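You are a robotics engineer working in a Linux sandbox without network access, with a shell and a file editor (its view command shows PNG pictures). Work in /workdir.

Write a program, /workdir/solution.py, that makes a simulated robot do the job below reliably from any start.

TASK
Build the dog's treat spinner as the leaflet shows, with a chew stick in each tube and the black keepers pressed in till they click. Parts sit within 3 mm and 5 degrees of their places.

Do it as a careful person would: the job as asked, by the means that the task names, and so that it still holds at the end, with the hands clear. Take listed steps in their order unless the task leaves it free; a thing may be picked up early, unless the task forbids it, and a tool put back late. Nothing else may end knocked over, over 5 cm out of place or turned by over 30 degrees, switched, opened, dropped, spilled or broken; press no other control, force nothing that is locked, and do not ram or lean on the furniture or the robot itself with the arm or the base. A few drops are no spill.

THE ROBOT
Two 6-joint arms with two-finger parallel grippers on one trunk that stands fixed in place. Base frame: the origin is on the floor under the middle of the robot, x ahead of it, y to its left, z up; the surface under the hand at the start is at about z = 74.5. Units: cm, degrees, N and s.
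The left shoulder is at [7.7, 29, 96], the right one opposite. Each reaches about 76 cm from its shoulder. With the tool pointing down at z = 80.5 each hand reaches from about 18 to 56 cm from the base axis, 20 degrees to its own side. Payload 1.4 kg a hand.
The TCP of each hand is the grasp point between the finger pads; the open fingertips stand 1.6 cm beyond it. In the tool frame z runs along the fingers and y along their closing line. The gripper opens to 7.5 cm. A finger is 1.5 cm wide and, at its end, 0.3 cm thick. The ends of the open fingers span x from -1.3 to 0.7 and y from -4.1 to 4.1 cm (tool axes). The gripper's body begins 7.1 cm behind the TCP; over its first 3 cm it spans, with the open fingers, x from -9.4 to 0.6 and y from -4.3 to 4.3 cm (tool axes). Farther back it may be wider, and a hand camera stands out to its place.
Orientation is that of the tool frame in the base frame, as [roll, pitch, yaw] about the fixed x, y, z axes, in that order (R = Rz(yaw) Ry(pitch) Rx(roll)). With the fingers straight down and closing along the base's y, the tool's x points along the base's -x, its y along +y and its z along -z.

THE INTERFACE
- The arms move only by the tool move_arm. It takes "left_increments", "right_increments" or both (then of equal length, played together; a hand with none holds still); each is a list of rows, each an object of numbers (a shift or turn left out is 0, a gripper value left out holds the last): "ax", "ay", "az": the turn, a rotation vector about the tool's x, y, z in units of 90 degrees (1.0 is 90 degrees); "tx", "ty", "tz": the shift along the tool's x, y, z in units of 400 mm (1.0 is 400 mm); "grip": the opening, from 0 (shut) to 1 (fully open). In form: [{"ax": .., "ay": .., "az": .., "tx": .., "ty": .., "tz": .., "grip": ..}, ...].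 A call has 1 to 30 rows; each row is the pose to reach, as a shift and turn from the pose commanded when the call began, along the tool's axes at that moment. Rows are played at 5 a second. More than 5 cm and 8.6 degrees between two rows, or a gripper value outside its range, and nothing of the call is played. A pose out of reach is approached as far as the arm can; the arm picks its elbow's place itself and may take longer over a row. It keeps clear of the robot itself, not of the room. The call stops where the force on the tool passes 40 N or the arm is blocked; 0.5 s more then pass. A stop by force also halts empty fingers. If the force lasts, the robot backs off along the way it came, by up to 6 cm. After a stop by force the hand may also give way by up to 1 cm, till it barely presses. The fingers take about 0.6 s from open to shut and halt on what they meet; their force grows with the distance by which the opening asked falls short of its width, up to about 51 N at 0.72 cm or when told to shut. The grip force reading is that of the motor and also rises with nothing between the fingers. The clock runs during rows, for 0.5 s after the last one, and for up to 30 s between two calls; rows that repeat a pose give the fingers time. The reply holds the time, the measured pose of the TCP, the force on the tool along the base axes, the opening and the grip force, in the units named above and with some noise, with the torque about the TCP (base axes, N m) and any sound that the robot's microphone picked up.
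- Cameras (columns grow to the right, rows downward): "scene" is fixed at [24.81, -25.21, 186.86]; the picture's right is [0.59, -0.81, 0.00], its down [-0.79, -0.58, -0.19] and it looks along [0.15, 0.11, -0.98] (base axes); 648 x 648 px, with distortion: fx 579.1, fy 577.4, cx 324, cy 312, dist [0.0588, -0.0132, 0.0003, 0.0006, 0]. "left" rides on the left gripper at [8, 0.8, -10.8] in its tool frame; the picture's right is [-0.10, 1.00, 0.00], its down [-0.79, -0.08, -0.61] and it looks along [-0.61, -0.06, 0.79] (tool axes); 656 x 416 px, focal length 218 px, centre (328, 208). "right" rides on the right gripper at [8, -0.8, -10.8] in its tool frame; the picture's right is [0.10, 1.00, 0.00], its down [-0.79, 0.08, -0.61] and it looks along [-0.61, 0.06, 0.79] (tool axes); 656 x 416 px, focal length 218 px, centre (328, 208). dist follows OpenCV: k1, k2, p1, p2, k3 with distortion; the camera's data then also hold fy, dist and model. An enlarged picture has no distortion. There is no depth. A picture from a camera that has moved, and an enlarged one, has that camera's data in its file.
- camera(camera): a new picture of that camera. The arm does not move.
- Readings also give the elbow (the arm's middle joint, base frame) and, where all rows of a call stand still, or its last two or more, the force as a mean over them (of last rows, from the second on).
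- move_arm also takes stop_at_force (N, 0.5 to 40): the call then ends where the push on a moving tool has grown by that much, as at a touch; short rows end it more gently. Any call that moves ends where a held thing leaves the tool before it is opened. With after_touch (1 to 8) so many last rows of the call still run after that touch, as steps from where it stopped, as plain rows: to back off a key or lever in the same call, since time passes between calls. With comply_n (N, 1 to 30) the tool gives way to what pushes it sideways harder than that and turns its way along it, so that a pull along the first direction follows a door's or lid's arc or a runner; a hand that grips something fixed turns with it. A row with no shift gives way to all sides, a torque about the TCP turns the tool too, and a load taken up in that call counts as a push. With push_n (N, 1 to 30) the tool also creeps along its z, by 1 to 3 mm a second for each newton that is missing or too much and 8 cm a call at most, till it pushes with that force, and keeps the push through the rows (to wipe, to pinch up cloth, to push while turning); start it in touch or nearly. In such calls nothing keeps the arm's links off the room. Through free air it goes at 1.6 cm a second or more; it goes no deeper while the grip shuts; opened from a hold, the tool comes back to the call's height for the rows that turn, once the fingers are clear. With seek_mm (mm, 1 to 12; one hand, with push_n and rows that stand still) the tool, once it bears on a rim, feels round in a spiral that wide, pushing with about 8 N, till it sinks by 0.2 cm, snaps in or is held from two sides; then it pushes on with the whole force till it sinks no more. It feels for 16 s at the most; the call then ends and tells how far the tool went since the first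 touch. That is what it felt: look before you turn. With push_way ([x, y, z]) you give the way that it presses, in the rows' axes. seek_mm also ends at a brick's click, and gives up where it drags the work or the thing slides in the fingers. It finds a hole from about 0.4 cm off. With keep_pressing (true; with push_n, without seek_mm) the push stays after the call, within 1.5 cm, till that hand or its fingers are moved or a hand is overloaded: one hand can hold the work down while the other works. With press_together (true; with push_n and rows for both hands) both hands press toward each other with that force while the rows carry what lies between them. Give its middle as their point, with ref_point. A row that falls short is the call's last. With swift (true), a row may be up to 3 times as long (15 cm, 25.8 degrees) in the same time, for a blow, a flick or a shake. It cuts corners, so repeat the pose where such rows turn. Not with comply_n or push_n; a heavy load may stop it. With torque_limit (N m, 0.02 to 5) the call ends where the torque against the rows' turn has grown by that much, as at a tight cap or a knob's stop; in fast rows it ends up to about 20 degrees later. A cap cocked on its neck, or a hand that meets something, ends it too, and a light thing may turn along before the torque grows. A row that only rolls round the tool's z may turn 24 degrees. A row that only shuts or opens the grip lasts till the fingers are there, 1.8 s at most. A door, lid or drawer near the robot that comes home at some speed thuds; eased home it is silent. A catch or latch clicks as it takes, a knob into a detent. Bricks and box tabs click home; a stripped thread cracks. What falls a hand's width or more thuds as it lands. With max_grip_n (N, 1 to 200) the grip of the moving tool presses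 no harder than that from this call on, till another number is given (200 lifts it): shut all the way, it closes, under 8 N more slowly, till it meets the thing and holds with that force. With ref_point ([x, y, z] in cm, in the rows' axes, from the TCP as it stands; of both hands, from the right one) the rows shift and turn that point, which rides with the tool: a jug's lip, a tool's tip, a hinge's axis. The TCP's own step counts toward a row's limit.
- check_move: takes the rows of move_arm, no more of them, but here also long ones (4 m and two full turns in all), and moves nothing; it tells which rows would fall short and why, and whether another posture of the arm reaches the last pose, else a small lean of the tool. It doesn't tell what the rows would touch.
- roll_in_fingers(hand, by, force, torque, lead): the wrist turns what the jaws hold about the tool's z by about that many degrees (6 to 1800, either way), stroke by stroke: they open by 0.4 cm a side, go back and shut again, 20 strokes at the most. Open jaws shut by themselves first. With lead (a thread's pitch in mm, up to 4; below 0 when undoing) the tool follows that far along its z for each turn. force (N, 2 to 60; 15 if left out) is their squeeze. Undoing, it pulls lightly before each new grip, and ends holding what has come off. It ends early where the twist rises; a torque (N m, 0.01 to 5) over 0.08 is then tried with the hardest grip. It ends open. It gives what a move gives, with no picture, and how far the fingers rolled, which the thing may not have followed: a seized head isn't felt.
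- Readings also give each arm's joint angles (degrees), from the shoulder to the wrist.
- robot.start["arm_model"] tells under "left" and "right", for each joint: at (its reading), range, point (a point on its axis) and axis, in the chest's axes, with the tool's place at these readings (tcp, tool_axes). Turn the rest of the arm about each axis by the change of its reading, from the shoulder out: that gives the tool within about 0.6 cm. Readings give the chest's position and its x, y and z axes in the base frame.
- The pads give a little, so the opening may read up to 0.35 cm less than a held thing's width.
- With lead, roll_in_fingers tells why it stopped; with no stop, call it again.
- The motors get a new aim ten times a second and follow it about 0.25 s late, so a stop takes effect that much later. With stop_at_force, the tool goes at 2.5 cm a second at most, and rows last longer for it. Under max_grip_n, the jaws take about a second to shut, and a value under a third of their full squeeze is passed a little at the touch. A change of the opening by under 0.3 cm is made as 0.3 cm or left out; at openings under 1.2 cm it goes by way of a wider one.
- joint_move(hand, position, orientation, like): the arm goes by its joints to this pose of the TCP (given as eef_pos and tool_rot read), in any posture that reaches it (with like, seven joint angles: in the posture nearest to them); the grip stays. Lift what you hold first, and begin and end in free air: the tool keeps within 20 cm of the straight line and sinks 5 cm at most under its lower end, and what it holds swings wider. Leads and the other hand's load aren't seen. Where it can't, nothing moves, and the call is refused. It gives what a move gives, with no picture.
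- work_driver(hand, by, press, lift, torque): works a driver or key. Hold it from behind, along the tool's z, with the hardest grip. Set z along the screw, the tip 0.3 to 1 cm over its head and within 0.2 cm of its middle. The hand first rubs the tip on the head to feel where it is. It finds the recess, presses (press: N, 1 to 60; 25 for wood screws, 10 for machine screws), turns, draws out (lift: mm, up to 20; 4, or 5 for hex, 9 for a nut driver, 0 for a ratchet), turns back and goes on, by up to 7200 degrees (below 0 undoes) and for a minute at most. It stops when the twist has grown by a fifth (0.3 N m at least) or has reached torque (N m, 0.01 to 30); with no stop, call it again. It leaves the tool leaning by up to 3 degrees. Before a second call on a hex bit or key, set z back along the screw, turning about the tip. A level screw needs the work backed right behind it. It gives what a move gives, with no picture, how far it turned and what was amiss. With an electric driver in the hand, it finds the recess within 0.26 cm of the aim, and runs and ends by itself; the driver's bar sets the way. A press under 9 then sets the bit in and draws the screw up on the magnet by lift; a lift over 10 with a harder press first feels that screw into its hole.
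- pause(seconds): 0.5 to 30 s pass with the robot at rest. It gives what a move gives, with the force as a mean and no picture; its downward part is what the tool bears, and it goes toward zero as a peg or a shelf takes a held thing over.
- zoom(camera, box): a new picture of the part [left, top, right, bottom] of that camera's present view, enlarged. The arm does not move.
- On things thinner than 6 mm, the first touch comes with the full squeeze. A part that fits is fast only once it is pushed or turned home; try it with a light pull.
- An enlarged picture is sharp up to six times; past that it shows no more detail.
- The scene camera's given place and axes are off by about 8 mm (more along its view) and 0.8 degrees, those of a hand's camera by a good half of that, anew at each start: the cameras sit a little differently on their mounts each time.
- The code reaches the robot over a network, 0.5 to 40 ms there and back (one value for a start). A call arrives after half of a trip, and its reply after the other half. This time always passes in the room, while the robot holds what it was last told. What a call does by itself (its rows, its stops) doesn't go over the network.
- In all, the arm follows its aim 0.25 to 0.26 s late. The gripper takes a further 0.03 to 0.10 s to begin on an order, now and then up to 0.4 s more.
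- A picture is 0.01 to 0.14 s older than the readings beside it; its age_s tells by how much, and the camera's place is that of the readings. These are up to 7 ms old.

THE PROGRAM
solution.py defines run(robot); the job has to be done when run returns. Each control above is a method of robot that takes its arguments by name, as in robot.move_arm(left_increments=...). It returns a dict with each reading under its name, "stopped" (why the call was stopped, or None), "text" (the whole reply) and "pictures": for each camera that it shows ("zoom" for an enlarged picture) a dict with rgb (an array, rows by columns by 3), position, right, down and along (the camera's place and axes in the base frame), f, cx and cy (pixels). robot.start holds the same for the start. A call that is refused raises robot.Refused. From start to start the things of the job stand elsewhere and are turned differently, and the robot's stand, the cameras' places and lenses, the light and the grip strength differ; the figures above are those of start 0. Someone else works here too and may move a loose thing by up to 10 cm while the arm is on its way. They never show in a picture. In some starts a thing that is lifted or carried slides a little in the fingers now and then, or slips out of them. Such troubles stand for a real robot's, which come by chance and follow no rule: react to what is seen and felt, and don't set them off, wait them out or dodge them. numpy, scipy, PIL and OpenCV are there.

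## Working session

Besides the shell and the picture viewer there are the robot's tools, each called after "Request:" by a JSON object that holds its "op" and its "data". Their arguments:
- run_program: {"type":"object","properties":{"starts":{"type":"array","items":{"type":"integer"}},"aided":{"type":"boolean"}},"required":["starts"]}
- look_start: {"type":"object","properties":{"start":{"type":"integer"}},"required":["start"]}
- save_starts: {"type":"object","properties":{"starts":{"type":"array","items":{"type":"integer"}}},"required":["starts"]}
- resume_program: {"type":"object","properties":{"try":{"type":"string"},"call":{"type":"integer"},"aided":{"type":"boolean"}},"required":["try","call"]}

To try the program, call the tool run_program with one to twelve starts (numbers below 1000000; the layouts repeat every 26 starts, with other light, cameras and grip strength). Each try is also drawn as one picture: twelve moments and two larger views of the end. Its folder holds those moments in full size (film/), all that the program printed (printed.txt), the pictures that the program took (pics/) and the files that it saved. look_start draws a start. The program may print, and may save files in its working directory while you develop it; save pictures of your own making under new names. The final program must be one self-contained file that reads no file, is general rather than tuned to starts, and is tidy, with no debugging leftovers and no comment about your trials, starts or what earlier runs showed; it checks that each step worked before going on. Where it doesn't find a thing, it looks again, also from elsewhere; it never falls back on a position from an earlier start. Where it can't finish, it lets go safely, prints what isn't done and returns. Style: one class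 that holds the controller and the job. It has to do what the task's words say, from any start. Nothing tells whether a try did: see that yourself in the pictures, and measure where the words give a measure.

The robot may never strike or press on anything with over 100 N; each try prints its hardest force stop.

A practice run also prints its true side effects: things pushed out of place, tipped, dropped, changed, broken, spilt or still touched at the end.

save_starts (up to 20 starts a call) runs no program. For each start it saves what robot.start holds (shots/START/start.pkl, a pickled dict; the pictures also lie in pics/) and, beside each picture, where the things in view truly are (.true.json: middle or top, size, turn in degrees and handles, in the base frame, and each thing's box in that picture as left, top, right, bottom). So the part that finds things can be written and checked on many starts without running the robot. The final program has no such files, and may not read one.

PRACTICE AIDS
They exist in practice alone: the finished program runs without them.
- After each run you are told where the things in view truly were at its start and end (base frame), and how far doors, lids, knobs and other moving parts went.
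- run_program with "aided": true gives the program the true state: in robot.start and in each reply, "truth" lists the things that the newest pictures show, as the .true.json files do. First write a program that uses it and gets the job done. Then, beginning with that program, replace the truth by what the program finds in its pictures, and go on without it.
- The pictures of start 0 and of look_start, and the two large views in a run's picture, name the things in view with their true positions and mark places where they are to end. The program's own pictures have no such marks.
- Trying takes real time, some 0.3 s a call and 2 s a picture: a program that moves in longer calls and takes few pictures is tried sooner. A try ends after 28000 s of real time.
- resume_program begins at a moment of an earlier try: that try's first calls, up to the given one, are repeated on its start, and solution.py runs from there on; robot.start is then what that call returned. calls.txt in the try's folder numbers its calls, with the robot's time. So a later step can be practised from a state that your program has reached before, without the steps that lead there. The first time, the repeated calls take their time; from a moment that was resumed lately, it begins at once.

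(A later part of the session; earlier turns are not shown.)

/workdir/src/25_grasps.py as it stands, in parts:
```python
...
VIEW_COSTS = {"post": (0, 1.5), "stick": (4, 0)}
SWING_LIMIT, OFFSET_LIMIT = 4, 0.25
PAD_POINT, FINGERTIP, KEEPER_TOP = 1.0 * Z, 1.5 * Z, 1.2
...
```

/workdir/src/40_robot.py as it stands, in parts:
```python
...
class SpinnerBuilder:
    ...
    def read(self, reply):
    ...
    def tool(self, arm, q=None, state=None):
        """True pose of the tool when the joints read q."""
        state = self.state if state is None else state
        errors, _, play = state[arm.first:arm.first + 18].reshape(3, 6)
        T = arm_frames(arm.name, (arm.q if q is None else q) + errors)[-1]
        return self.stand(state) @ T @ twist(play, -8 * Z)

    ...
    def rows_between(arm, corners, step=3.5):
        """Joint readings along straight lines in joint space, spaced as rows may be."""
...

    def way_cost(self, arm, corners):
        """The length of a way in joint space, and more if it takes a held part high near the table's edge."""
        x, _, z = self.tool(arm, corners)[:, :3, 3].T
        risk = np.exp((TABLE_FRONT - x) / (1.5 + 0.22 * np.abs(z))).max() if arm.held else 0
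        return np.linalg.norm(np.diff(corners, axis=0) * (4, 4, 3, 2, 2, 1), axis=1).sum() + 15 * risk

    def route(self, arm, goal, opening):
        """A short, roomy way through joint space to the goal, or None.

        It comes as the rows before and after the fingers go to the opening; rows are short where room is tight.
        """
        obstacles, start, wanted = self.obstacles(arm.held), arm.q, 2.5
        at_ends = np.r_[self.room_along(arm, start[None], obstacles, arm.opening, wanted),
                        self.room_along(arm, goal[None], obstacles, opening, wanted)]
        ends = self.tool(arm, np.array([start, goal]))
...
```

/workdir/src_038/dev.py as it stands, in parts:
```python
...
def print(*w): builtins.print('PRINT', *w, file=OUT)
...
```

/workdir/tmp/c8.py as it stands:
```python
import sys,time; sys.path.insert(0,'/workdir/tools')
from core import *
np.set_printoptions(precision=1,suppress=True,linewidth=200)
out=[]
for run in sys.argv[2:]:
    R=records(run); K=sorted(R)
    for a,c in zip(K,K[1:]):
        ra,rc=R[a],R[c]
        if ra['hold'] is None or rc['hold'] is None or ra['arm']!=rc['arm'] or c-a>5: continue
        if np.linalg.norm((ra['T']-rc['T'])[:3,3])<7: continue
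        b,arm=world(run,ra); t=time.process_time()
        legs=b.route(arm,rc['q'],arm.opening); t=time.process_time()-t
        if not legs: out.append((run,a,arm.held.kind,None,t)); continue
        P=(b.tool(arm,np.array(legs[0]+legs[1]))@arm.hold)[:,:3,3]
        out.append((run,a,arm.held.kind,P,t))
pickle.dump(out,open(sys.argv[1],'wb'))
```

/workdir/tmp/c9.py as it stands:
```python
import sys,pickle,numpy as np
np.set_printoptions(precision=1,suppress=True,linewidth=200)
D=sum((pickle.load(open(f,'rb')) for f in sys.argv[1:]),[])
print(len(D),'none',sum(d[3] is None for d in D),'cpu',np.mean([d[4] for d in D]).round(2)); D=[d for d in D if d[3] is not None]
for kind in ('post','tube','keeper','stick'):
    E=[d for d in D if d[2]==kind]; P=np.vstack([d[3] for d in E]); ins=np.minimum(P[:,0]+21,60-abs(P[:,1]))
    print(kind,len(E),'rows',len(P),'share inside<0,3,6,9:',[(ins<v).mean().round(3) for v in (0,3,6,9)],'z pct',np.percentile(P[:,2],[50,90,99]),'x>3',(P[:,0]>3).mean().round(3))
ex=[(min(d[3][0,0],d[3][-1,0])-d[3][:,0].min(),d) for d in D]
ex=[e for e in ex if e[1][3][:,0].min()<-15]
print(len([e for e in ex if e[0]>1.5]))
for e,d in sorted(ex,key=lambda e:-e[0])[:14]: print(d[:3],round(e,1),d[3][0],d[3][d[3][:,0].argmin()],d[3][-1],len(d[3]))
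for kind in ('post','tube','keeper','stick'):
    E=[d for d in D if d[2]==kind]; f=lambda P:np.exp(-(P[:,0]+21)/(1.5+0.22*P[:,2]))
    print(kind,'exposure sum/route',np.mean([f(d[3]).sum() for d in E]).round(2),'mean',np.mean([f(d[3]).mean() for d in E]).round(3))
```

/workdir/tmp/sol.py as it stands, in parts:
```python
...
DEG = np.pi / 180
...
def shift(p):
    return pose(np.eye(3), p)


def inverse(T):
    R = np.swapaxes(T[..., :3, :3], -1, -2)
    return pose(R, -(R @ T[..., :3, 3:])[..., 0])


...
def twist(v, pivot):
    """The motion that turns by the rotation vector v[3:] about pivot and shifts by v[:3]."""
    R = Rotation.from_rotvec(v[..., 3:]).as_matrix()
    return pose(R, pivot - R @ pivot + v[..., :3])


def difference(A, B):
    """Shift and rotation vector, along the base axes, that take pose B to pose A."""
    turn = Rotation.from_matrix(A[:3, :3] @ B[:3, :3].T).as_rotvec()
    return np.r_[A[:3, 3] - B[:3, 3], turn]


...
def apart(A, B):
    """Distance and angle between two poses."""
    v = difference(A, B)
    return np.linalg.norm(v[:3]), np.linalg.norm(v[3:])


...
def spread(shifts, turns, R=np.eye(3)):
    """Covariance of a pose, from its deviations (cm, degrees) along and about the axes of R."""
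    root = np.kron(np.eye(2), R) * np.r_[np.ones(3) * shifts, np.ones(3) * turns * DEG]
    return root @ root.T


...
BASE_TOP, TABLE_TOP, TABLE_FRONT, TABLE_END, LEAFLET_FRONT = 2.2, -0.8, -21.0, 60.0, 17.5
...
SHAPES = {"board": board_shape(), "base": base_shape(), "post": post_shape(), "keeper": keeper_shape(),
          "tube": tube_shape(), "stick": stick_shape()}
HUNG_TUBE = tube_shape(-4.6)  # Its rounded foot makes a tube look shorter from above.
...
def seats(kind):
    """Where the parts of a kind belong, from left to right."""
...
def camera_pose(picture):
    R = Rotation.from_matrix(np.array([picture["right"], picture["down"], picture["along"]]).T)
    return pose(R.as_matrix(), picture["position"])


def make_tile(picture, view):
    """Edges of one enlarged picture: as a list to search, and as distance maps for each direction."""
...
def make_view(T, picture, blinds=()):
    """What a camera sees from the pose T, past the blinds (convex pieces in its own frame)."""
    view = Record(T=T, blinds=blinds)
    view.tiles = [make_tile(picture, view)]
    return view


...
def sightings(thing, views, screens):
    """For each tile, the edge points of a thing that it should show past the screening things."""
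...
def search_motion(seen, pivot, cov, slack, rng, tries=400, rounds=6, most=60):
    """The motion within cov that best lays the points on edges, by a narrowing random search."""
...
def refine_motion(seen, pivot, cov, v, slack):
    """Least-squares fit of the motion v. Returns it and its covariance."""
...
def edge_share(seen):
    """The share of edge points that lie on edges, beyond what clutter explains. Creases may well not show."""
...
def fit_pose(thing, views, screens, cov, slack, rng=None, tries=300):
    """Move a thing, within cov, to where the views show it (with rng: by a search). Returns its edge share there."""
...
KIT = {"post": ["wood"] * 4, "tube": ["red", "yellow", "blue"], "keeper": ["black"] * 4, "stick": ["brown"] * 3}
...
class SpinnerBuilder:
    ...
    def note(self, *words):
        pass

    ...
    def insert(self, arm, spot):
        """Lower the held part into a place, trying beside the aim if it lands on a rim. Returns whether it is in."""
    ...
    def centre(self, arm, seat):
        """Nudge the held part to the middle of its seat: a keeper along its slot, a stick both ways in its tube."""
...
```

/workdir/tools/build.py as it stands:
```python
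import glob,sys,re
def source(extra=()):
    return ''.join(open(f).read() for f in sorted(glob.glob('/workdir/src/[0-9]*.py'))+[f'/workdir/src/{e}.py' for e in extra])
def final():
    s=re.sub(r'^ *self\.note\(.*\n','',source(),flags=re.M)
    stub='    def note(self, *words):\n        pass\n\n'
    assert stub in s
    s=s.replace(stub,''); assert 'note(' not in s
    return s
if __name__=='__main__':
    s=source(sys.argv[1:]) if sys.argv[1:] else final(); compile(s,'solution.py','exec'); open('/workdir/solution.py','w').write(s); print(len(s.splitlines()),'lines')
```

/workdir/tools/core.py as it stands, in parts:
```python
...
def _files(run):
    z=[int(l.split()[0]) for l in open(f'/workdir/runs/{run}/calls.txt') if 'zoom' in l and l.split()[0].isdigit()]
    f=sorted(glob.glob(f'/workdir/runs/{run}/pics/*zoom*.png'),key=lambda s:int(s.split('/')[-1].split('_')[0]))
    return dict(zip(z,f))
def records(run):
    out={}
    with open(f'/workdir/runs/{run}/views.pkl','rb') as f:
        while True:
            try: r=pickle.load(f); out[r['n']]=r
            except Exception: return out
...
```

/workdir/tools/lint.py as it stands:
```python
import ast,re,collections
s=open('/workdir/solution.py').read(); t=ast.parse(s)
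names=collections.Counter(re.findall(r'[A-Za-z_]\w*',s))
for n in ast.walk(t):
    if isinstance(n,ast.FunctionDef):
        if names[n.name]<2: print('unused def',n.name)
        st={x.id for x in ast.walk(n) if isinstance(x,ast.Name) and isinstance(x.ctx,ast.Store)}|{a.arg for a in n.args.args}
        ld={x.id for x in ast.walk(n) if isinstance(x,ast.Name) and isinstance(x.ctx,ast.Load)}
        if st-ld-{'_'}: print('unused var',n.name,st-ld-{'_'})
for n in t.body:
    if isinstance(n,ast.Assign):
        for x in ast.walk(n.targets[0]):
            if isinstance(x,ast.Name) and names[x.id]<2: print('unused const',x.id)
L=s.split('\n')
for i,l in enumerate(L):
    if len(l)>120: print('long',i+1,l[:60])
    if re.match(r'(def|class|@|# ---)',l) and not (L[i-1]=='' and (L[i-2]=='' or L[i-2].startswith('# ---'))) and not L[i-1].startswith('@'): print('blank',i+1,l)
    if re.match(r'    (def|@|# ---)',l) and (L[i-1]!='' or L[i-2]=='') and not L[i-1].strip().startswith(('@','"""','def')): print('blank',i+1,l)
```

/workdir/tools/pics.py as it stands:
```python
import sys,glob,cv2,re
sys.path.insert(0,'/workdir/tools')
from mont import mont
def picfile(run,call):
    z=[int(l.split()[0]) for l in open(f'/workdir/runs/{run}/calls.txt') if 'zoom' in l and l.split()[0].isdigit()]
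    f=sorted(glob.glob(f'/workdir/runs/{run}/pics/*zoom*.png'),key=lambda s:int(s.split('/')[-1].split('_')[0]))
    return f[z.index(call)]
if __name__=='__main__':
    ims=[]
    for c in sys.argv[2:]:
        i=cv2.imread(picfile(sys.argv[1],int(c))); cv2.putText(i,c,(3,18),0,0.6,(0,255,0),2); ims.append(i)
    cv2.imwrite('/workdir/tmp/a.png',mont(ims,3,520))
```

```bash
cd /workdir && python3 - <<'E'
s=open('src/40_robot.py').read()
a=s.index('    def way_cost(self'); b=s.index('    def route(self')
new='''    def way_cost(self, arm, corners):
        """The length of a way in joint space, and more where it carries a part high or near the table's edge."""
        cost = np.linalg.norm(np.diff(corners, axis=0) * (4, 4, 3, 2, 2, 1), axis=1).sum()
        if arm.held:
            x, _, z = self.tool(arm, self.rows_between(arm, corners))[:, :3, 3].T
            cost += 3 * np.exp((TABLE_FRONT - x) / (1.5 + 0.22 * np.abs(z))).sum()
        return cost

'''
open('src/40_robot.py','w').write(s[:a]+new+s[b:])
E
L=$(ls -d runs/02[89]*/views.pkl runs/03[247]*/views.pkl | cut -d/ -f2); A=$(echo "$L" | awk 'NR%2'); B=$(echo "$L" | awk 'NR%2==0'); (timeout 560 python3 tmp/c8.py tmp/rA.pkl $A &  timeout 560 python3 tmp/c8.py tmp/rB.pkl $B; wait); python3 tmp/c9.py tmp/rA.pkl tmp/rB.pkl | grep -v "^('0" | sed 's/np.float64//g'; python3 - <<'E'
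import pickle,numpy as np
D=sum((pickle.load(open(f,'rb')) for f in ('tmp/rA.pkl','tmp/rB.pkl')),[])
n=0
for d in D:
    if d[0] in('037_start2075','034_start2023','034_start2049') and d[2]=='keeper' and d[3] is not None and d[3][-1,2]>12 and n<5:
        n+=1; print(d[:2],' '.join('(%.0f,%.0f,%.0f)'%tuple(p) for p in d[3][::3]))
E
```

```text
560 none 19 cpu 0.16
post 155 rows 3955 share inside<0,3,6,9: [(0.0), (0.006), (0.039), (0.121)] z pct [10.4 16.  28.6] x>3 0.06
tube 100 rows 2138 share inside<0,3,6,9: [(0.0), (0.003), (0.023), (0.192)] z pct [13.5 23.2 34.9] x>3 0.138
keeper 214 rows 5353 share inside<0,3,6,9: [(0.0), (0.002), (0.03), (0.227)] z pct [11.1 21.3 30.7] x>3 0.066
stick 72 rows 1399 share inside<0,3,6,9: [(0.0), (0.0), (0.0), (0.115)] z pct [20.6 26.5 31.6] x>3 0.001
1
post exposure sum/route 0.79 mean 0.027
tube exposure sum/route 1.29 mean 0.063
keeper exposure sum/route 1.19 mean 0.049
stick exposure sum/route 1.14 mean 0.059
('034_start2023', 582) (-13,20,4) (-12,21,9) (-11,21,18) (-6,13,18) (-2,4,19) (-0,-5,19) (-0,-9,16)
('034_start2023', 686) (-13,21,5) (-12,22,10) (-8,14,15) (-5,6,19) (-5,-3,23) (-0,-3,16)
('034_start2023', 809) (-13,21,5) (-10,18,9) (-7,11,15) (-5,4,22) (-0,3,16)
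('034_start2023', 912) (-14,8,4) (-13,11,9) (-12,12,11) (-12,12,12) (-12,11,12) (-11,10,14) (-10,9,15) (-9,9,17) (-7,8,18) (-4,8,20) (-1,9,22) (0,9,18)
('034_start2023', 939) (-15,8,4) (-13,8,9) (-10,7,11) (-9,6,12) (-7,5,14) (-6,5,16) (-4,6,17) (-3,7,19) (-0,9,22) (0,9,16)
```

```bash
cd /workdir && python3 tools/build.py && python3 tools/lint.py; grep -c "note(" solution.py; cp solution.py solution_040.py; cp -r src src_040
```

```text
2033 lines
unused def run
unused def __init__
0
```

Request:
{"op": "run_program", "data": {"starts": [3063,3019,3023,3026,3027]}}

```text
start 3063: the program ran to its end; ended at 1326 s after 1143 calls; force stops 0; side effects: none; picture: runs/040_start3063/film.png
truly, at the start (base frame, cm): forked post middle [45.3, 14.1, 77.0], turned 180.0 degrees; forked post middle [42.2, 21.9, 75.9], turned 0.0 degrees; forked post middle [46.0, -3.6, 76.2], turned -11.0 degrees; forked post middle [63.5, 10.7, 76.2], turned -148.0 degrees; treat tube middle [49.4, -55.3, 76.4], turned 169.0 degrees; chew stick middle [48.2, -28.5, 80.1], turned -90.0 degrees; treat tube middle [45.2, -10.7, 80.0], turned -131.0 degrees; chew stick middle [48.2, -35.5, 80.1], turned -90.0 degrees; treat tube middle [59.6, -34.8, 80.0], turned -69.0 degrees; chew stick middle [48.2, -42.5, 80.1], turned -90.0 degrees; axle keeper middle [44.0, 4.9, 76.2], turned -164.0 degrees; axle keeper middle [66.1, 24.5, 76.2], turned -46.0 degrees; axle keeper middle [45.4, 10.2, 76.2], turned 107.0 degrees; axle keeper middle [52.6, 22.4, 76.2], turned 160.0 degrees; spinner work board middle [60.7, -7.5, 75.9], turned -90.0 degrees; spinner base middle [60.7, -7.5, 76.4], turned -90.0 degrees
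truly, at the end (base frame, cm): forked post middle [60.7, -4.4, 82.1], turned 90.0 degrees; forked post middle [60.7, -10.6, 82.1], turned -90.0 degrees; forked post middle [60.7, -16.8, 82.1], turned 90.0 degrees; forked post middle [60.7, 1.8, 82.1], turned -90.0 degrees; treat tube middle [60.7, -1.3, 84.6], turned -89.0 degrees; chew stick middle [60.8, -13.7, 86.1], turned -60.0 degrees; treat tube middle [60.7, -7.5, 84.6], turned -91.0 degrees; chew stick middle [60.8, -7.5, 86.1], turned -76.0 degrees; treat tube middle [60.7, -13.7, 84.6], turned 90.0 degrees; chew stick middle [60.7, -1.1, 86.1], turned -29.0 degrees; axle keeper middle [60.7, -10.6, 88.5], turned 90.0 degrees; axle keeper middle [60.7, -4.4, 88.5], turned 90.0 degrees; axle keeper middle [60.7, -16.8, 88.5], turned 90.0 degrees; axle keeper middle [60.7, 1.8, 88.5], turned 90.0 degrees; ironing board middle [25.0, 70.0, 43.9], turned 0.0 degrees
The spinner is built.

start 3019: the program ran to its end; ended at 959 s after 822 calls; force stops 0; side effects: none; picture: runs/040_start3019/film.png
truly, at the start (base frame, cm): forked post middle [45.8, 37.2, 77.4], turned -180.0 degrees; forked post middle [41.7, 39.2, 81.5], turned -90.0 degrees; forked post middle [32.5, 43.4, 77.3], turned -6.0 degrees; forked post middle [29.1, 31.9, 76.2], turned 8.0 degrees; treat tube middle [50.8, -26.4, 80.0], turned -116.0 degrees; chew stick middle [33.2, -13.5, 80.1], turned -90.0 degrees; treat tube middle [45.9, -16.2, 80.0], turned 145.0 degrees; chew stick middle [33.2, -20.5, 80.1], turned -90.0 degrees; treat tube middle [33.6, -35.4, 79.2], turned -148.0 degrees; chew stick middle [33.2, -27.5, 80.1], turned -90.0 degrees; axle keeper middle [25.6, 44.3, 75.4], turned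 173.0 degrees; axle keeper middle [45.5, 41.8, 76.2], turned -10.0 degrees; axle keeper middle [41.6, 24.3, 76.2], turned 76.0 degrees; axle keeper middle [32.8, 17.3, 76.2], turned 138.0 degrees; tea towel middle [20.0, 85.2, 88.2], its own corners [[3.3, 96.5, 88.0], [3.5, 96.1, 88.2], [4.2, 96.2, 88.3], [4.6, 96.2, 88.6]], 27% lying open; ironing board middle [10.0, 85.0, 43.9], turned 0.0 degrees
truly, at the end (base frame, cm): forked post middle [45.7, 4.4, 82.1], turned -90.0 degrees; forked post middle [45.7, -1.8, 82.1], turned 90.0 degrees; forked post middle [45.7, 10.6, 82.1], turned -90.0 degrees; forked post middle [45.7, 16.8, 82.1], turned -90.0 degrees; treat tube middle [45.7, 13.7, 84.6], turned -90.0 degrees; chew stick middle [45.7, 13.7, 86.1], turned -31.0 degrees; treat tube middle [45.7, 7.5, 84.6], turned -90.0 degrees; chew stick middle [45.6, 7.6, 86.1], turned -90.0 degrees; treat tube middle [45.7, 1.3, 84.6], turned -89.0 degrees; chew stick middle [45.7, 1.3, 86.1], turned 16.0 degrees; axle keeper middle [45.7, -1.8, 88.5], turned -90.0 degrees; axle keeper middle [45.7, 10.6, 88.5], turned 90.0 degrees; axle keeper middle [45.7, 4.4, 88.5], turned -90.0 degrees; axle keeper middle [45.7, 16.8, 88.5], turned 90.0 degrees; tea towel middle [20.0, 85.2, 88.2], its own corners [[3.3, 96.5, 88.0], [3.5, 96.1, 88.2], [4.2, 96.2, 88.3], [4.6, 96.2, 88.6]], 27% lying open
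Stopped: stopped in row 7 (left hand): the held thing left the tool; the commanded pose is now the measured one
The post is not where it was.
Stopped: stopped in row 4 (left hand): the held thing left the tool; the commanded pose is now the measured one
The keeper is not where it was.
The spinner is built.

start 3023: the program ran to its end; ended at 1147 s after 992 calls; force stops 0; side effects: none; picture: runs/040_start3023/film.png
truly, at the start (base frame, cm): forked post middle [42.9, 5.5, 76.2], turned 31.0 degrees; forked post middle [37.7, 20.4, 76.0], turned 0.0 degrees; forked post middle [43.7, 38.7, 76.5], turned 52.0 degrees; forked post middle [57.3, 17.6, 81.5], turned 156.0 degrees; treat tube middle [60.8, -46.2, 80.0], turned 67.0 degrees; chew stick middle [43.2, -28.5, 80.1], turned -90.0 degrees; treat tube middle [40.4, -18.8, 80.0], turned 10.0 degrees; chew stick middle [43.2, -35.5, 80.1], turned -90.0 degrees; treat tube middle [52.0, -51.5, 79.2], turned -112.0 degrees; chew stick middle [43.2, -42.5, 80.1], turned -90.0 degrees; axle keeper middle [60.7, 27.4, 76.2], turned 80.0 degrees; axle keeper middle [39.3, 32.5, 76.2], turned 165.0 degrees; axle keeper middle [36.0, -7.6, 75.7], turned -169.0 degrees; axle keeper middle [58.1, 10.8, 76.2], turned -126.0 degrees; tea towel middle [30.0, 70.2, 88.2], its own corners [[13.3, 81.5, 88.0], [13.5, 81.1, 88.2], [14.2, 81.2, 88.3], [14.6, 81.2, 88.6]], 27% lying open; ironing board middle [20.0, 70.0, 43.9], turned 0.0 degrees
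truly, at the end (base frame, cm): forked post middle [55.7, 1.8, 82.1], turned -90.0 degrees; forked post middle [55.7, -16.8, 82.1], turned 90.0 degrees; forked post middle [55.7, -10.6, 82.1], turned -90.0 degrees; forked post middle [55.7, -4.4, 82.1], turned 90.0 degrees; treat tube middle [55.7, -1.3, 84.6], turned 90.0 degrees; chew stick middle [55.8, -7.3, 86.1], turned -91.0 degrees; treat tube middle [55.6, -7.5, 84.7], turned 90.0 degrees; chew stick middle [55.8, -13.7, 86.1], turned -75.0 degrees; treat tube middle [55.7, -13.6, 84.6], turned -91.0 degrees; chew stick middle [55.8, -1.4, 86.1], turned -75.0 degrees; axle keeper middle [55.7, 1.8, 88.5], turned 90.0 degrees; axle keeper middle [55.7, -16.8, 88.5], turned -90.0 degrees; axle keeper middle [55.7, -10.6, 88.5], turned -90.0 degrees; axle keeper middle [55.7, -4.4, 88.5], turned 89.0 degrees; tea towel middle [30.0, 70.2, 88.2], its own corners [[13.3, 81.5, 88.0], [13.5, 81.1, 88.2], [14.2, 81.2, 88.3], [14.6, 81.2, 88.6]], 27% lying open; ironing board middle [20.0, 70.0, 43.9], turned 0.0 degrees
The keeper is not where it was.
The keeper is not where it was.
The spinner is built.

start 3026: the program ran to its end; ended at 809 s after 748 calls; force stops 0; side effects: none; picture: runs/040_start3026/film.png
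truly, at the start (base frame, cm): forked post middle [53.3, 45.2, 77.8], turned 19.0 degrees; forked post middle [39.0, 48.6, 76.2], turned -32.0 degrees; forked post middle [48.6, 52.5, 75.8], turned -118.0 degrees; forked post middle [50.9, 36.8, 77.8], turned 178.0 degrees; treat tube middle [58.8, -23.5, 80.0], turned 158.0 degrees; chew stick middle [43.2, -13.5, 80.1], turned -90.0 degrees; treat tube middle [59.2, -14.6, 80.0], turned 67.0 degrees; chew stick middle [43.2, -20.5, 80.1], turned -90.0 degrees; treat tube middle [49.0, -30.4, 80.0], turned 115.0 degrees; chew stick middle [43.2, -27.5, 80.1], turned -90.0 degrees; axle keeper middle [60.9, 33.5, 76.2], turned 151.0 degrees; axle keeper middle [43.6, 23.6, 76.2], turned 25.0 degrees; axle keeper middle [39.8, 29.6, 76.2], turned 123.0 degrees; axle keeper middle [39.9, 6.9, 76.2], turned -130.0 degrees; spinner work board middle [55.7, 7.5, 75.9], turned -90.0 degrees; spinner base middle [55.7, 7.5, 76.4], turned -90.0 degrees
truly, at the end (base frame, cm): forked post middle [55.7, 4.4, 82.1], turned 90.0 degrees; forked post middle [55.7, 10.6, 82.1], turned -90.0 degrees; forked post middle [55.7, 16.8, 82.1], turned -90.0 degrees; forked post middle [55.7, -1.8, 82.1], turned 90.0 degrees; treat tube middle [55.7, 13.7, 84.6], turned 89.0 degrees; chew stick middle [55.7, 13.6, 86.1], turned -60.0 degrees; treat tube middle [55.7, 7.5, 84.6], turned 90.0 degrees; chew stick middle [55.6, 7.6, 86.1], turned -75.0 degrees; treat tube middle [55.6, 1.2, 84.6], turned 90.0 degrees; chew stick middle [55.8, 1.2, 86.1], turned 14.0 degrees; axle keeper middle [55.7, 16.8, 88.5], turned 90.0 degrees; axle keeper middle [55.7, -1.8, 88.5], turned -90.0 degrees; axle keeper middle [55.7, 4.4, 88.5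], turned 90.0 degrees; axle keeper middle [55.7, 10.6, 88.5], turned 90.0 degrees
The spinner is built.

start 3027: the program ran to its end; ended at 994 s after 924 calls; force stops 0; side effects: none; picture: runs/040_start3027/film.png
truly, at the start (base frame, cm): forked post middle [55.4, 15.5, 76.2], turned -99.0 degrees; forked post middle [34.7, -5.5, 76.2], turned -5.0 degrees; forked post middle [32.4, 28.7, 75.9], turned -22.0 degrees; forked post middle [35.3, 19.0, 77.1], turned 180.0 degrees; treat tube middle [43.7, -60.4, 76.4], turned -5.0 degrees; chew stick middle [38.2, -33.5, 80.1], turned -90.0 degrees; treat tube middle [36.3, -25.2, 80.0], turned -10.0 degrees; chew stick middle [38.2, -40.5, 80.1], turned -90.0 degrees; treat tube middle [52.4, -39.8, 80.0], turned 5.0 degrees; chew stick middle [38.2, -47.5, 80.1], turned -90.0 degrees; axle keeper middle [36.8, 1.5, 76.2], turned 146.0 degrees; axle keeper middle [38.8, 29.4, 75.8], turned 90.0 degrees; axle keeper middle [37.7, -17.9, 76.2], turned -60.0 degrees; axle keeper middle [32.7, 7.0, 76.0], turned 180.0 degrees; spinner base middle [50.7, -12.5, 76.4], turned -90.0 degrees; spinner work board middle [50.7, -12.5, 75.9], turned -90.0 degrees
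truly, at the end (base frame, cm): forked post middle [50.7, -9.4, 82.1], turned -90.0 degrees; forked post middle [50.7, -21.8, 82.1], turned 90.0 degrees; forked post middle [50.7, -3.2, 82.1], turned -89.0 degrees; forked post middle [50.7, -15.6, 82.1], turned 90.0 degrees; treat tube middle [50.7, -6.3, 84.6], turned 89.0 degrees; chew stick middle [50.8, -12.5, 86.1], turned -89.0 degrees; treat tube middle [50.7, -12.5, 84.6], turned 90.0 degrees; chew stick middle [50.8, -6.4, 86.1], turned -31.0 degrees; treat tube middle [50.9, -18.8, 84.7], turned 90.0 degrees; chew stick middle [50.6, -18.9, 86.1], turned -17.0 degrees; axle keeper middle [50.7, -9.4, 88.5], turned 89.0 degrees; axle keeper middle [50.7, -15.6, 88.5], turned -90.0 degrees; axle keeper middle [50.7, -21.8, 88.5], turned -90.0 degrees; axle keeper middle [50.7, -3.2, 88.5], turned 91.0 degrees; tea towel middle [25.0, 65.2, 88.2], its own corners [[8.3, 76.5, 88.0], [8.5, 76.1, 88.2], [9.2, 76.2, 88.3], [9.6, 76.2, 88.6]], 27% lying open; ironing board middle [15.0, 65.0, 43.9], turned 0.0 degrees
The spinner is built.
```

```bash
cd /workdir && cat > tmp/c11.py <<'E'
import sys; sys.path.insert(0,'/workdir/tools')
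from core import *
import collections
C=collections.defaultdict(collections.Counter)
for f in sorted(glob.glob('runs/0[23]*/views.pkl')):
    run=f.split('/')[1]; R=records(run); c=centre(int(run.split('start')[1])%26)
    for n,r in R.items():
        if r['hold'] is not None and any(p[4] and p[0]!='keeper' for p in r['parts']): continue
        T=r['truth'] or []
        posts=[t['centre'][0] for t in T if t['name']=='forked post' and abs(t['centre'][2]-82.1)<0.05]
        if not posts or max(abs(p-c[0]) for p in posts)>0.05: continue
        for t in T:
            if t['name']=='treat tube' and abs(t['centre'][2]-84.65)<0.1 and abs(t['centre'][0]-c[0])<0.35: C[round(t['centre'][0]-c[0],1)+0,t['centre'][2]][t['tilt']]+=1
for k in sorted(C): print(k,sorted(C[k].items()))
E
python3 tmp/c11.py | sed 's/np.float64//g'; tail -150 runs/040_start3027/calls.txt | awk '{printf "%s:%s:%s ", $1, int($2), substr($4,1,1)} END{print ""}' | cut -c1-1800
```

```text
((-0.2), 84.7) [(5, 4), (6, 1)]
((-0.1), 84.6) [(0, 2), (1, 9), (2, 37), (3, 3)]
((-0.1), 84.7) [(3, 41), (4, 6), (5, 9)]
((0.0), 84.6) [(0, 5585), (1, 891), (2, 72)]
((0.0), 84.7) [(0, 113), (1, 3), (2, 2), (3, 5)]
((0.1), 84.6) [(0, 485), (1, 150), (2, 103), (3, 25)]
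((0.1), 84.7) [(0, 10), (1, 3), (2, 2), (3, 36), (4, 2)]
((0.2), 84.6) [(3, 1)]
((0.2), 84.7) [(1, 6), (3, 7), (4, 18), (5, 7), (6, 9), (7, 3)]
((0.3), 84.7) [(7, 1)]
775:896:z 776:896:z 777:898:m 778:898:z 779:898:z 780:899:m 781:899:z 782:899:z 783:900:m 784:900:z 785:900:z 786:901:m 787:902:m 788:903:m 789:908:m 790:908:z 791:908:z 792:908:z 793:908:z 794:908:z 795:908:z 796:908:z 797:908:z 798:909:z 799:909:z 800:914:m 801:914:z 802:914:z 803:915:m 804:917:m 805:919:m 806:920:m 807:920:z 808:920:z 809:925:m 810:925:z 811:925:z 812:926:m 813:926:z 814:926:z 815:926:z 816:927:m 817:928:m 818:929:m 819:931:m 820:932:m 821:933:m 822:934:m 823:935:m 824:935:z 825:935:z 826:935:z 827:936:m 828:936:z 829:936:z 830:937:m 831:937:z 832:937:z 833:939:m 834:940:m 835:941:m 836:944:m 837:944:z 838:944:z 839:944:z 840:944:z 841:944:z 842:944:z 843:944:z 844:944:z 845:944:z 846:944:z 847:949:m 848:949:z 849:949:z 850:951:m 851:953:m 852:954:m 853:956:m 854:956:z 855:956:z 856:960:m 857:960:z 858:960:z 859:962:m 860:962:z 861:962:z 862:962:z 863:963:m 864:964:m 865:965:m 866:966:m 867:967:m 868:968:m 869:970:m 870:971:m 871:971:z 872:971:z 873:971:z 874:972:m 875:972:z 876:972:z 877:973:m 878:975:m 879:976:m 880:978:m 881:978:z 882:978:z 883:978:z 884:978:z 885:979:z 886:979:z 887:979:z 888:979:z 889:979:z 890:979:z 891:980:m 892:980:z 893:980:z 894:980:z 895:980:z 896:981:z 897:981:z 898:981:z 899:981:z 900:981:z 901:981:z 902:983:m 903:983:z 904:983:z 905:983:z 906:983:z 907:984:z 908:984:z 909:985:z 910:985:z 911:985:z 912:985:z 913:988:m 914:988:z 915:988:z 916:988:z 917:988:z 918:988:z 919:988:z 920:989:z 921:989:z 922:989:z 923:989:z 924:993:m 
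```

```bash
cd /workdir && cat > tools/swing.py <<'E'
"""swing.py RUN first last: tube angles in the raw pictures of any run (spinner assumed built)"""
import sys,json; sys.path.insert(0,'/workdir/tools')
from core import *
import core
np.set_printoptions(precision=1,suppress=True,linewidth=200)
run=sys.argv[1]; F=core._files(run); c=np.r_[centre(int(run.split('start')[1])%26),75.3]
lo,hi=(int(sys.argv[2]),int(sys.argv[3])) if len(sys.argv)>2 else (max(F)-33,max(F))
tm={int(l.split()[0]):float(l.split()[1]) for l in open(f'runs/{run}/calls.txt') if l.split()[0].isdigit()}
rng=np.random.default_rng(0)
th={k:[Record(shape=SHAPES[k],T=s.T) for s in seats(k)] for k in KIT}
fixed=[Record(shape=SHAPES['base'],T=np.eye(4)),Record(shape=SHAPES['board'],T=np.eye(4))]+th['post']+th['keeper']; al=fixed+th['tube']+th['stick']
def pic(n): return dict(json.load(open(F[n][:-3]+'json')),rgb=cv2.imread(F[n])[:,:,::-1].copy())
N=[n for n in sorted(F) if lo<=n<=hi]; last=None
for n in N:
    p=pic(n)
    if p['f']>230 or n+1 not in F: continue
    T0=shift(-c)@camera_pose(p); fresh=last is None or apart(T0,last[0])[0]>0.3
    v=make_view(T0 if fresh else last[1],p); v.tiles.append(make_tile(pic(n+1),v))
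    def seen(): return [s for t in fixed for s in sightings(t,[v],al)]
    if fresh:
        best=(0,T0)
        for k in range(8):
            v.T=T0; piv=v.T[:3,3]; m=search_motion(seen(),piv,spread(1.0,4),2.0,rng,1500,8); v.T=inverse(twist(m,piv))@v.T
            for sl in (0.5,0.25): m=refine_motion(seen(),piv,spread(1,3),np.zeros(6),sl)[0]; v.T=inverse(twist(m,piv))@v.T
            best=max(best,(edge_share(seen()),v.T),key=lambda b:b[0])
            if best[0]>0.62: break
        v.T=best[1]; print()
    piv=v.T[:3,3]; m=refine_motion(seen(),piv,spread(.3,1),np.zeros(6),0.15)[0]; v.T=inverse(twist(m,piv))@v.T; last=T0,v.T
    out=[]
    for t in th['tube']:
        sw=6*DEG*np.r_[-2.1*X,0,1,0]; tube=Record(shape=HUNG_TUBE,T=t.T)
        s=fit_pose(tube,[v],[a for a in al if a is not t],spread(0.07,0.5)+np.outer(sw,sw),0.4,rng)
        out.append('%5.1f'%(difference(tube.T,t.T)[4]/DEG) if s>0.5 else '    -')
    print(n,tm[n],'fit %.2f'%edge_share(seen()),*out,end=' | ')
E
python3 tools/swing.py 040_start3027 875 923
```

```text
875 972.3 fit 0.92   0.6   0.4  -0.3 | 
881 978.6 fit 0.91   0.3   0.5  -1.9 | 883 978.8 fit 0.91   0.2   0.4  -3.8 | 885 979.0 fit 0.90   0.2   0.4  -1.4 | 887 979.2 fit 0.90   0.2   0.4  -1.4 | 889 979.4 fit 0.90   0.2   0.4  -3.9 | 892 980.7 fit 0.91   0.2   0.4  -0.7 | 894 980.9 fit 0.91   0.2   0.4  -1.6 | 896 981.1 fit 0.92   0.2   0.4  -3.8 | 898 981.2 fit 0.91   0.3   0.5  -1.1 | 900 981.4 fit 0.91   0.2   0.4  -1.7 | 
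903 983.2 fit 0.87   0.4   0.5  -2.6 | 905 983.3 fit 0.80   0.4   0.6  -3.7 | 907 984.2 fit 0.82   0.4   0.6  -0.6 | 909 985.0 fit 0.83   0.4   0.5  -3.8 | 911 985.9 fit 0.82   0.4   0.6  -0.5 | 
914 988.5 fit 0.89   0.6   0.5  -2.5 | 916 988.6 fit 0.89   0.6   0.5  -0.7 | 918 988.8 fit 0.90   0.6   0.5  -2.3 | 920 989.0 fit 0.90   0.6   0.5  -3.4 | 922 989.2 fit 0.89   0.6   0.5  -0.4 | 
```

```bash
cd /workdir && sed -i 's/SWING_LIMIT, OFFSET_LIMIT = 4, 0.25/SWING_LIMIT, OFFSET_LIMIT = 3.4, 0.25/' src/25_grasps.py && python3 tools/build.py && python3 tools/lint.py; grep -n "^SWING_LIMIT" solution.py; cp solution.py solution_041.py; cp -r src src_041
```

```text
2033 lines
unused def run
unused def __init__
374:SWING_LIMIT, OFFSET_LIMIT = 3.4, 0.25
```

Request:
{"op": "run_program", "data": {"starts": [3020,3024,3025,3028,3029]}}

```text
start 3020: the program ran to its end; ended at 888 s after 762 calls; force stops 0; side effects: none; picture: runs/041_start3020/film.png
truly, at the start (base frame, cm): forked post middle [49.3, 39.5, 76.2], turned -72.0 degrees; forked post middle [50.3, 29.5, 76.2], turned 17.0 degrees; forked post middle [28.5, 16.2, 76.2], turned 0.0 degrees; forked post middle [28.1, 8.8, 76.1], turned 0.0 degrees; treat tube middle [47.2, -34.3, 80.0], turned 180.0 degrees; chew stick middle [33.2, -18.5, 80.1], turned -90.0 degrees; treat tube middle [45.2, -16.1, 80.0], turned -149.0 degrees; chew stick middle [33.2, -25.5, 80.1], turned -90.0 degrees; treat tube middle [40.4, -24.4, 80.0], turned 88.0 degrees; chew stick middle [33.2, -32.5, 80.1], turned -90.0 degrees; axle keeper middle [47.1, 33.4, 76.2], turned -24.0 degrees; axle keeper middle [32.1, 44.9, 75.9], turned 90.0 degrees; axle keeper middle [34.0, 1.5, 76.2], turned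 -20.0 degrees; axle keeper middle [48.5, 24.7, 76.2], turned 49.0 degrees; spinner base middle [45.7, 2.5, 76.4], turned -90.0 degrees; spinner work board middle [45.7, 2.5, 75.9], turned -90.0 degrees
truly, at the end (base frame, cm): forked post middle [45.7, -0.6, 82.1], turned -90.0 degrees; forked post middle [45.7, 11.8, 82.1], turned -90.0 degrees; forked post middle [45.7, 5.6, 82.1], turned -90.0 degrees; forked post middle [45.7, -6.8, 82.1], turned 90.0 degrees; treat tube middle [45.7, 8.7, 84.6], turned -90.0 degrees; chew stick middle [45.8, 8.7, 86.1], turned -105.0 degrees; treat tube middle [45.8, 2.5, 84.6], turned -90.0 degrees; chew stick middle [45.8, 2.4, 86.1], turned -119.0 degrees; treat tube middle [45.7, -3.7, 84.6], turned 90.0 degrees; chew stick middle [45.7, -3.7, 86.1], turned -121.0 degrees; axle keeper middle [45.7, 11.8, 88.5], turned 90.0 degrees; axle keeper middle [45.7, -0.6, 88.5], turned -89.0 degrees; axle keeper middle [45.7, -6.8, 88.5], turned -90.0 degrees; axle keeper middle [45.7, 5.6, 88.5], turned 90.0 degrees; tea towel middle [20.0, 80.2, 88.2], its own corners [[3.3, 91.5, 88.0], [3.5, 91.1, 88.2], [4.2, 91.2, 88.3], [4.6, 91.2, 88.6]], 27% lying open
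The keeper is not where it was.
The spinner is built.

start 3024: the program ran to its end; ended at 902 s after 795 calls; force stops 0; side effects: none; picture: runs/041_start3024/film.png
truly, at the start (base frame, cm): forked post middle [57.6, 38.7, 76.2], turned -94.0 degrees; forked post middle [46.1, 33.0, 77.9], turned -145.0 degrees; forked post middle [60.7, 48.6, 76.2], turned -86.0 degrees; forked post middle [41.7, 23.4, 76.8], turned 90.0 degrees; treat tube middle [60.4, -32.1, 80.0], turned -11.0 degrees; chew stick middle [43.2, -13.5, 80.1], turned -90.0 degrees; treat tube middle [42.3, 1.2, 80.0], turned -101.0 degrees; chew stick middle [43.2, -20.5, 80.1], turned -90.0 degrees; treat tube middle [60.5, -21.1, 80.0], turned 62.0 degrees; chew stick middle [43.2, -27.5, 80.1], turned -90.0 degrees; axle keeper middle [37.2, 39.7, 75.4], turned 164.0 degrees; axle keeper middle [42.0, 17.2, 76.2], turned -119.0 degrees; axle keeper middle [40.8, 8.8, 76.2], turned 15.0 degrees; axle keeper middle [57.3, 28.8, 76.2], turned -102.0 degrees; tea towel middle [30.0, 85.2, 88.2], its own corners [[13.3, 96.5, 88.0], [13.5, 96.1, 88.2], [14.2, 96.2, 88.3], [14.6, 96.2, 88.6]], 27% lying open; ironing board middle [20.0, 85.0, 43.9], turned 0.0 degrees
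truly, at the end (base frame, cm): forked post middle [55.7, 10.6, 82.1], turned -90.0 degrees; forked post middle [55.7, -1.8, 82.1], turned 90.0 degrees; forked post middle [55.7, 16.8, 82.1], turned -90.0 degrees; forked post middle [55.7, 4.4, 82.1], turned -90.0 degrees; treat tube middle [55.7, 13.7, 84.6], turned -89.0 degrees; chew stick middle [55.7, 13.6, 86.1], turned -59.0 degrees; treat tube middle [55.7, 7.4, 84.6], turned -90.0 degrees; chew stick middle [55.8, 7.6, 86.1], turned -75.0 degrees; treat tube middle [55.7, 1.2, 84.6], turned 90.0 degrees; chew stick middle [55.8, 1.3, 86.1], turned -16.0 degrees; axle keeper middle [55.7, 10.6, 88.5], turned 90.0 degrees; axle keeper middle [55.7, 4.4, 88.5], turned 90.0 degrees; axle keeper middle [55.7, -1.8, 88.5], turned -90.0 degrees; axle keeper middle [55.7, 16.8, 88.5], turned 90.0 degrees; tea towel middle [30.0, 85.2, 88.2], its own corners [[13.3, 96.5, 88.0], [13.5, 96.1, 88.2], [14.2, 96.2, 88.3], [14.6, 96.2, 88.6]], 27% lying open
Stopped: stopped in row 8 (right hand): the held thing left the tool; the commanded pose is now the measured one
The tube is not where it was.
The spinner is built.

start 3025: the program ran to its end; ended at 1097 s after 967 calls; force stops 0; side effects: none; picture: runs/041_start3025/film.png
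truly, at the start (base frame, cm): forked post middle [60.7, 15.0, 76.2], turned 28.0 degrees; forked post middle [60.9, 25.1, 76.2], turned -3.0 degrees; forked post middle [57.7, 27.0, 78.0], turned -149.0 degrees; forked post middle [39.1, 0.1, 76.2], turned -16.0 degrees; treat tube middle [59.7, -34.1, 80.0], turned -84.0 degrees; chew stick middle [43.2, -28.5, 80.1], turned -90.0 degrees; treat tube middle [41.3, -14.7, 80.0], turned -172.0 degrees; chew stick middle [43.2, -35.5, 80.1], turned -90.0 degrees; treat tube middle [55.0, -46.1, 80.0], turned -165.0 degrees; chew stick middle [43.2, -42.5, 80.1], turned -90.0 degrees; axle keeper middle [56.1, 30.8, 76.2], turned 81.0 degrees; axle keeper middle [39.8, 34.9, 75.4], turned 99.0 degrees; axle keeper middle [47.4, 17.3, 76.2], turned 15.0 degrees; axle keeper middle [42.9, 7.3, 76.2], turned 10.0 degrees; tea towel middle [30.0, 70.2, 88.2], its own corners [[13.3, 81.5, 88.0], [13.5, 81.1, 88.2], [14.2, 81.2, 88.3], [14.6, 81.2, 88.6]], 27% lying open; ironing board middle [20.0, 70.0, 43.9], turned 0.0 degrees
truly, at the end (base frame, cm): forked post middle [55.7, -4.4, 82.1], turned -90.0 degrees; forked post middle [55.7, 1.8, 82.1], turned -90.0 degrees; forked post middle [55.7, -10.6, 82.1], turned 91.0 degrees; forked post middle [55.7, -16.8, 82.1], turned 90.0 degrees; treat tube middle [55.7, -1.2, 84.6], turned -90.0 degrees; chew stick middle [55.6, -13.7, 86.1], turned -75.0 degrees; treat tube middle [55.7, -7.4, 84.6], turned -91.0 degrees; chew stick middle [55.6, -7.5, 86.1], turned -15.0 degrees; treat tube middle [55.7, -13.8, 84.6], turned -90.0 degrees; chew stick middle [55.7, -1.3, 86.1], turned -17.0 degrees; axle keeper middle [55.7, 1.8, 88.5], turned 90.0 degrees; axle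 keeper middle [55.7, -4.4, 88.5], turned 89.0 degrees; axle keeper middle [55.7, -10.6, 88.5], turned 90.0 degrees; axle keeper middle [55.7, -16.8, 88.5], turned -90.0 degrees; tea towel middle [30.0, 70.2, 88.2], its own corners [[13.3, 81.5, 88.0], [13.5, 81.1, 88.2], [14.2, 81.2, 88.3], [14.6, 81.2, 88.6]], 27% lying open; ironing board middle [20.0, 70.0, 43.9], turned 0.0 degrees
Stopped: stopped in row 7 (right hand): the held thing left the tool; the commanded pose is now the measured one
The post is not where it was.
Stopped: stopped in row 4 (left hand): the held thing left the tool; the commanded pose is now the measured one
The post is not where it was.
The spinner is built.

start 3028: the program ran to its end; ended at 1119 s after 909 calls; force stops 0; side effects: none; picture: runs/041_start3028/film.png
truly, at the start (base frame, cm): forked post middle [39.2, 25.1, 77.3], turned 14.0 degrees; forked post middle [51.8, 27.5, 76.2], turned 77.0 degrees; forked post middle [34.4, 10.3, 76.2], turned -16.0 degrees; forked post middle [35.3, -1.2, 76.2], turned 0.0 degrees; treat tube middle [45.8, -32.6, 80.0], turned 23.0 degrees; chew stick middle [38.2, -23.5, 80.1], turned -90.0 degrees; treat tube middle [49.9, -23.7, 80.0], turned -27.0 degrees; chew stick middle [38.2, -30.5, 80.1], turned -90.0 degrees; treat tube middle [56.3, -42.1, 80.0], turned -106.0 degrees; chew stick middle [38.2, -37.5, 80.1], turned -90.0 degrees; axle keeper middle [34.2, 31.8, 76.2], turned 146.0 degrees; axle keeper middle [51.9, 36.5, 76.2], turned 7.0 degrees; axle keeper middle [53.2, 14.5, 76.2], turned -62.0 degrees; axle keeper middle [34.9, -14.1, 76.2], turned -167.0 degrees; spinner base middle [50.7, -2.5, 76.4], turned -90.0 degrees; spinner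 work board middle [50.7, -2.5, 75.9], turned -90.0 degrees
truly, at the end (base frame, cm): forked post middle [50.7, -11.8, 82.1], turned -90.0 degrees; forked post middle [50.7, 6.8, 82.1], turned -90.0 degrees; forked post middle [50.7, 0.6, 82.1], turned -90.0 degrees; forked post middle [50.7, -5.6, 82.1], turned -90.0 degrees; treat tube middle [50.6, 3.7, 84.6], turned 90.0 degrees; chew stick middle [50.7, -8.8, 86.1], turned -121.0 degrees; treat tube middle [50.6, -2.5, 84.6], turned 90.0 degrees; chew stick middle [50.8, 3.8, 86.1], turned -75.0 degrees; treat tube middle [50.7, -8.8, 84.6], turned -90.0 degrees; chew stick middle [50.8, -2.6, 86.1], turned -1.0 degrees; axle keeper middle [50.7, 6.8, 88.5], turned -90.0 degrees; axle keeper middle [50.7, 0.6, 88.5], turned 91.0 degrees; axle keeper middle [50.7, -11.8, 88.5], turned -90.0 degrees; axle keeper middle [50.7, -5.6, 88.5], turned 90.0 degrees; tea towel middle [25.0, 75.2, 88.2], its own corners [[8.3, 86.5, 88.0], [8.5, 86.1, 88.2], [9.2, 86.2, 88.3], [9.6, 86.2, 88.6]], 27% lying open
Stopped: stopped in row 12 (left hand): the held thing left the tool; the commanded pose is now the measured one
The keeper is not where it was.
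The spinner is built.

start 3029: the program ran to its end; ended at 1147 s after 991 calls; force stops 0; side effects: none; picture: runs/041_start3029/film.png
truly, at the start (base frame, cm): forked post middle [42.3, 19.1, 76.2], turned 80.0 degrees; forked post middle [45.6, 8.5, 76.2], turned -172.0 degrees; forked post middle [55.3, 19.6, 76.2], turned -36.0 degrees; forked post middle [35.9, 3.6, 76.2], turned 1.0 degrees; treat tube middle [35.4, -48.1, 80.0], turned -158.0 degrees; chew stick middle [38.2, -28.5, 80.1], turned -90.0 degrees; treat tube middle [37.3, -22.1, 80.0], turned 35.0 degrees; chew stick middle [38.2, -35.5, 80.1], turned -90.0 degrees; treat tube middle [49.0, -34.6, 80.0], turned -40.0 degrees; chew stick middle [38.2, -42.5, 80.1], turned -90.0 degrees; axle keeper middle [31.4, 14.7, 75.7], turned -168.0 degrees; axle keeper middle [52.3, 34.1, 76.0], turned 90.0 degrees; axle keeper middle [36.3, 34.9, 75.9], turned 90.0 degrees; axle keeper middle [34.8, -3.7, 76.2], turned 171.0 degrees; spinner base middle [50.7, -7.5, 76.4], turned -90.0 degrees; spinner work board middle [50.7, -7.5, 75.9], turned -90.0 degrees
truly, at the end (base frame, cm): forked post middle [50.7, 1.8, 82.1], turned -90.0 degrees; forked post middle [50.7, -10.6, 82.1], turned -90.0 degrees; forked post middle [50.7, -4.4, 82.1], turned -90.0 degrees; forked post middle [50.7, -16.8, 82.1], turned 90.0 degrees; treat tube middle [50.7, -1.3, 84.6], turned -90.0 degrees; chew stick middle [50.8, -13.9, 86.1], turned -90.0 degrees; treat tube middle [50.7, -7.5, 84.6], turned 90.0 degrees; chew stick middle [50.8, -7.6, 86.1], turned 1.0 degrees; treat tube middle [50.7, -13.8, 84.6], turned 90.0 degrees; chew stick middle [50.8, -1.4, 86.1], turned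 -78.0 degrees; axle keeper middle [50.7, 1.8, 88.5], turned -89.0 degrees; axle keeper middle [50.7, -4.4, 88.5], turned 90.0 degrees; axle keeper middle [50.7, -10.6, 88.5], turned 90.0 degrees; axle keeper middle [50.7, -16.8, 88.5], turned -90.0 degrees; tea towel middle [25.0, 70.2, 88.2], its own corners [[8.3, 81.5, 88.0], [8.5, 81.1, 88.2], [9.2, 81.2, 88.3], [9.6, 81.2, 88.6]], 27% lying open; ironing board middle [15.0, 70.0, 43.9], turned 0.0 degrees
The keeper is not where it was.
The spinner is built.
```

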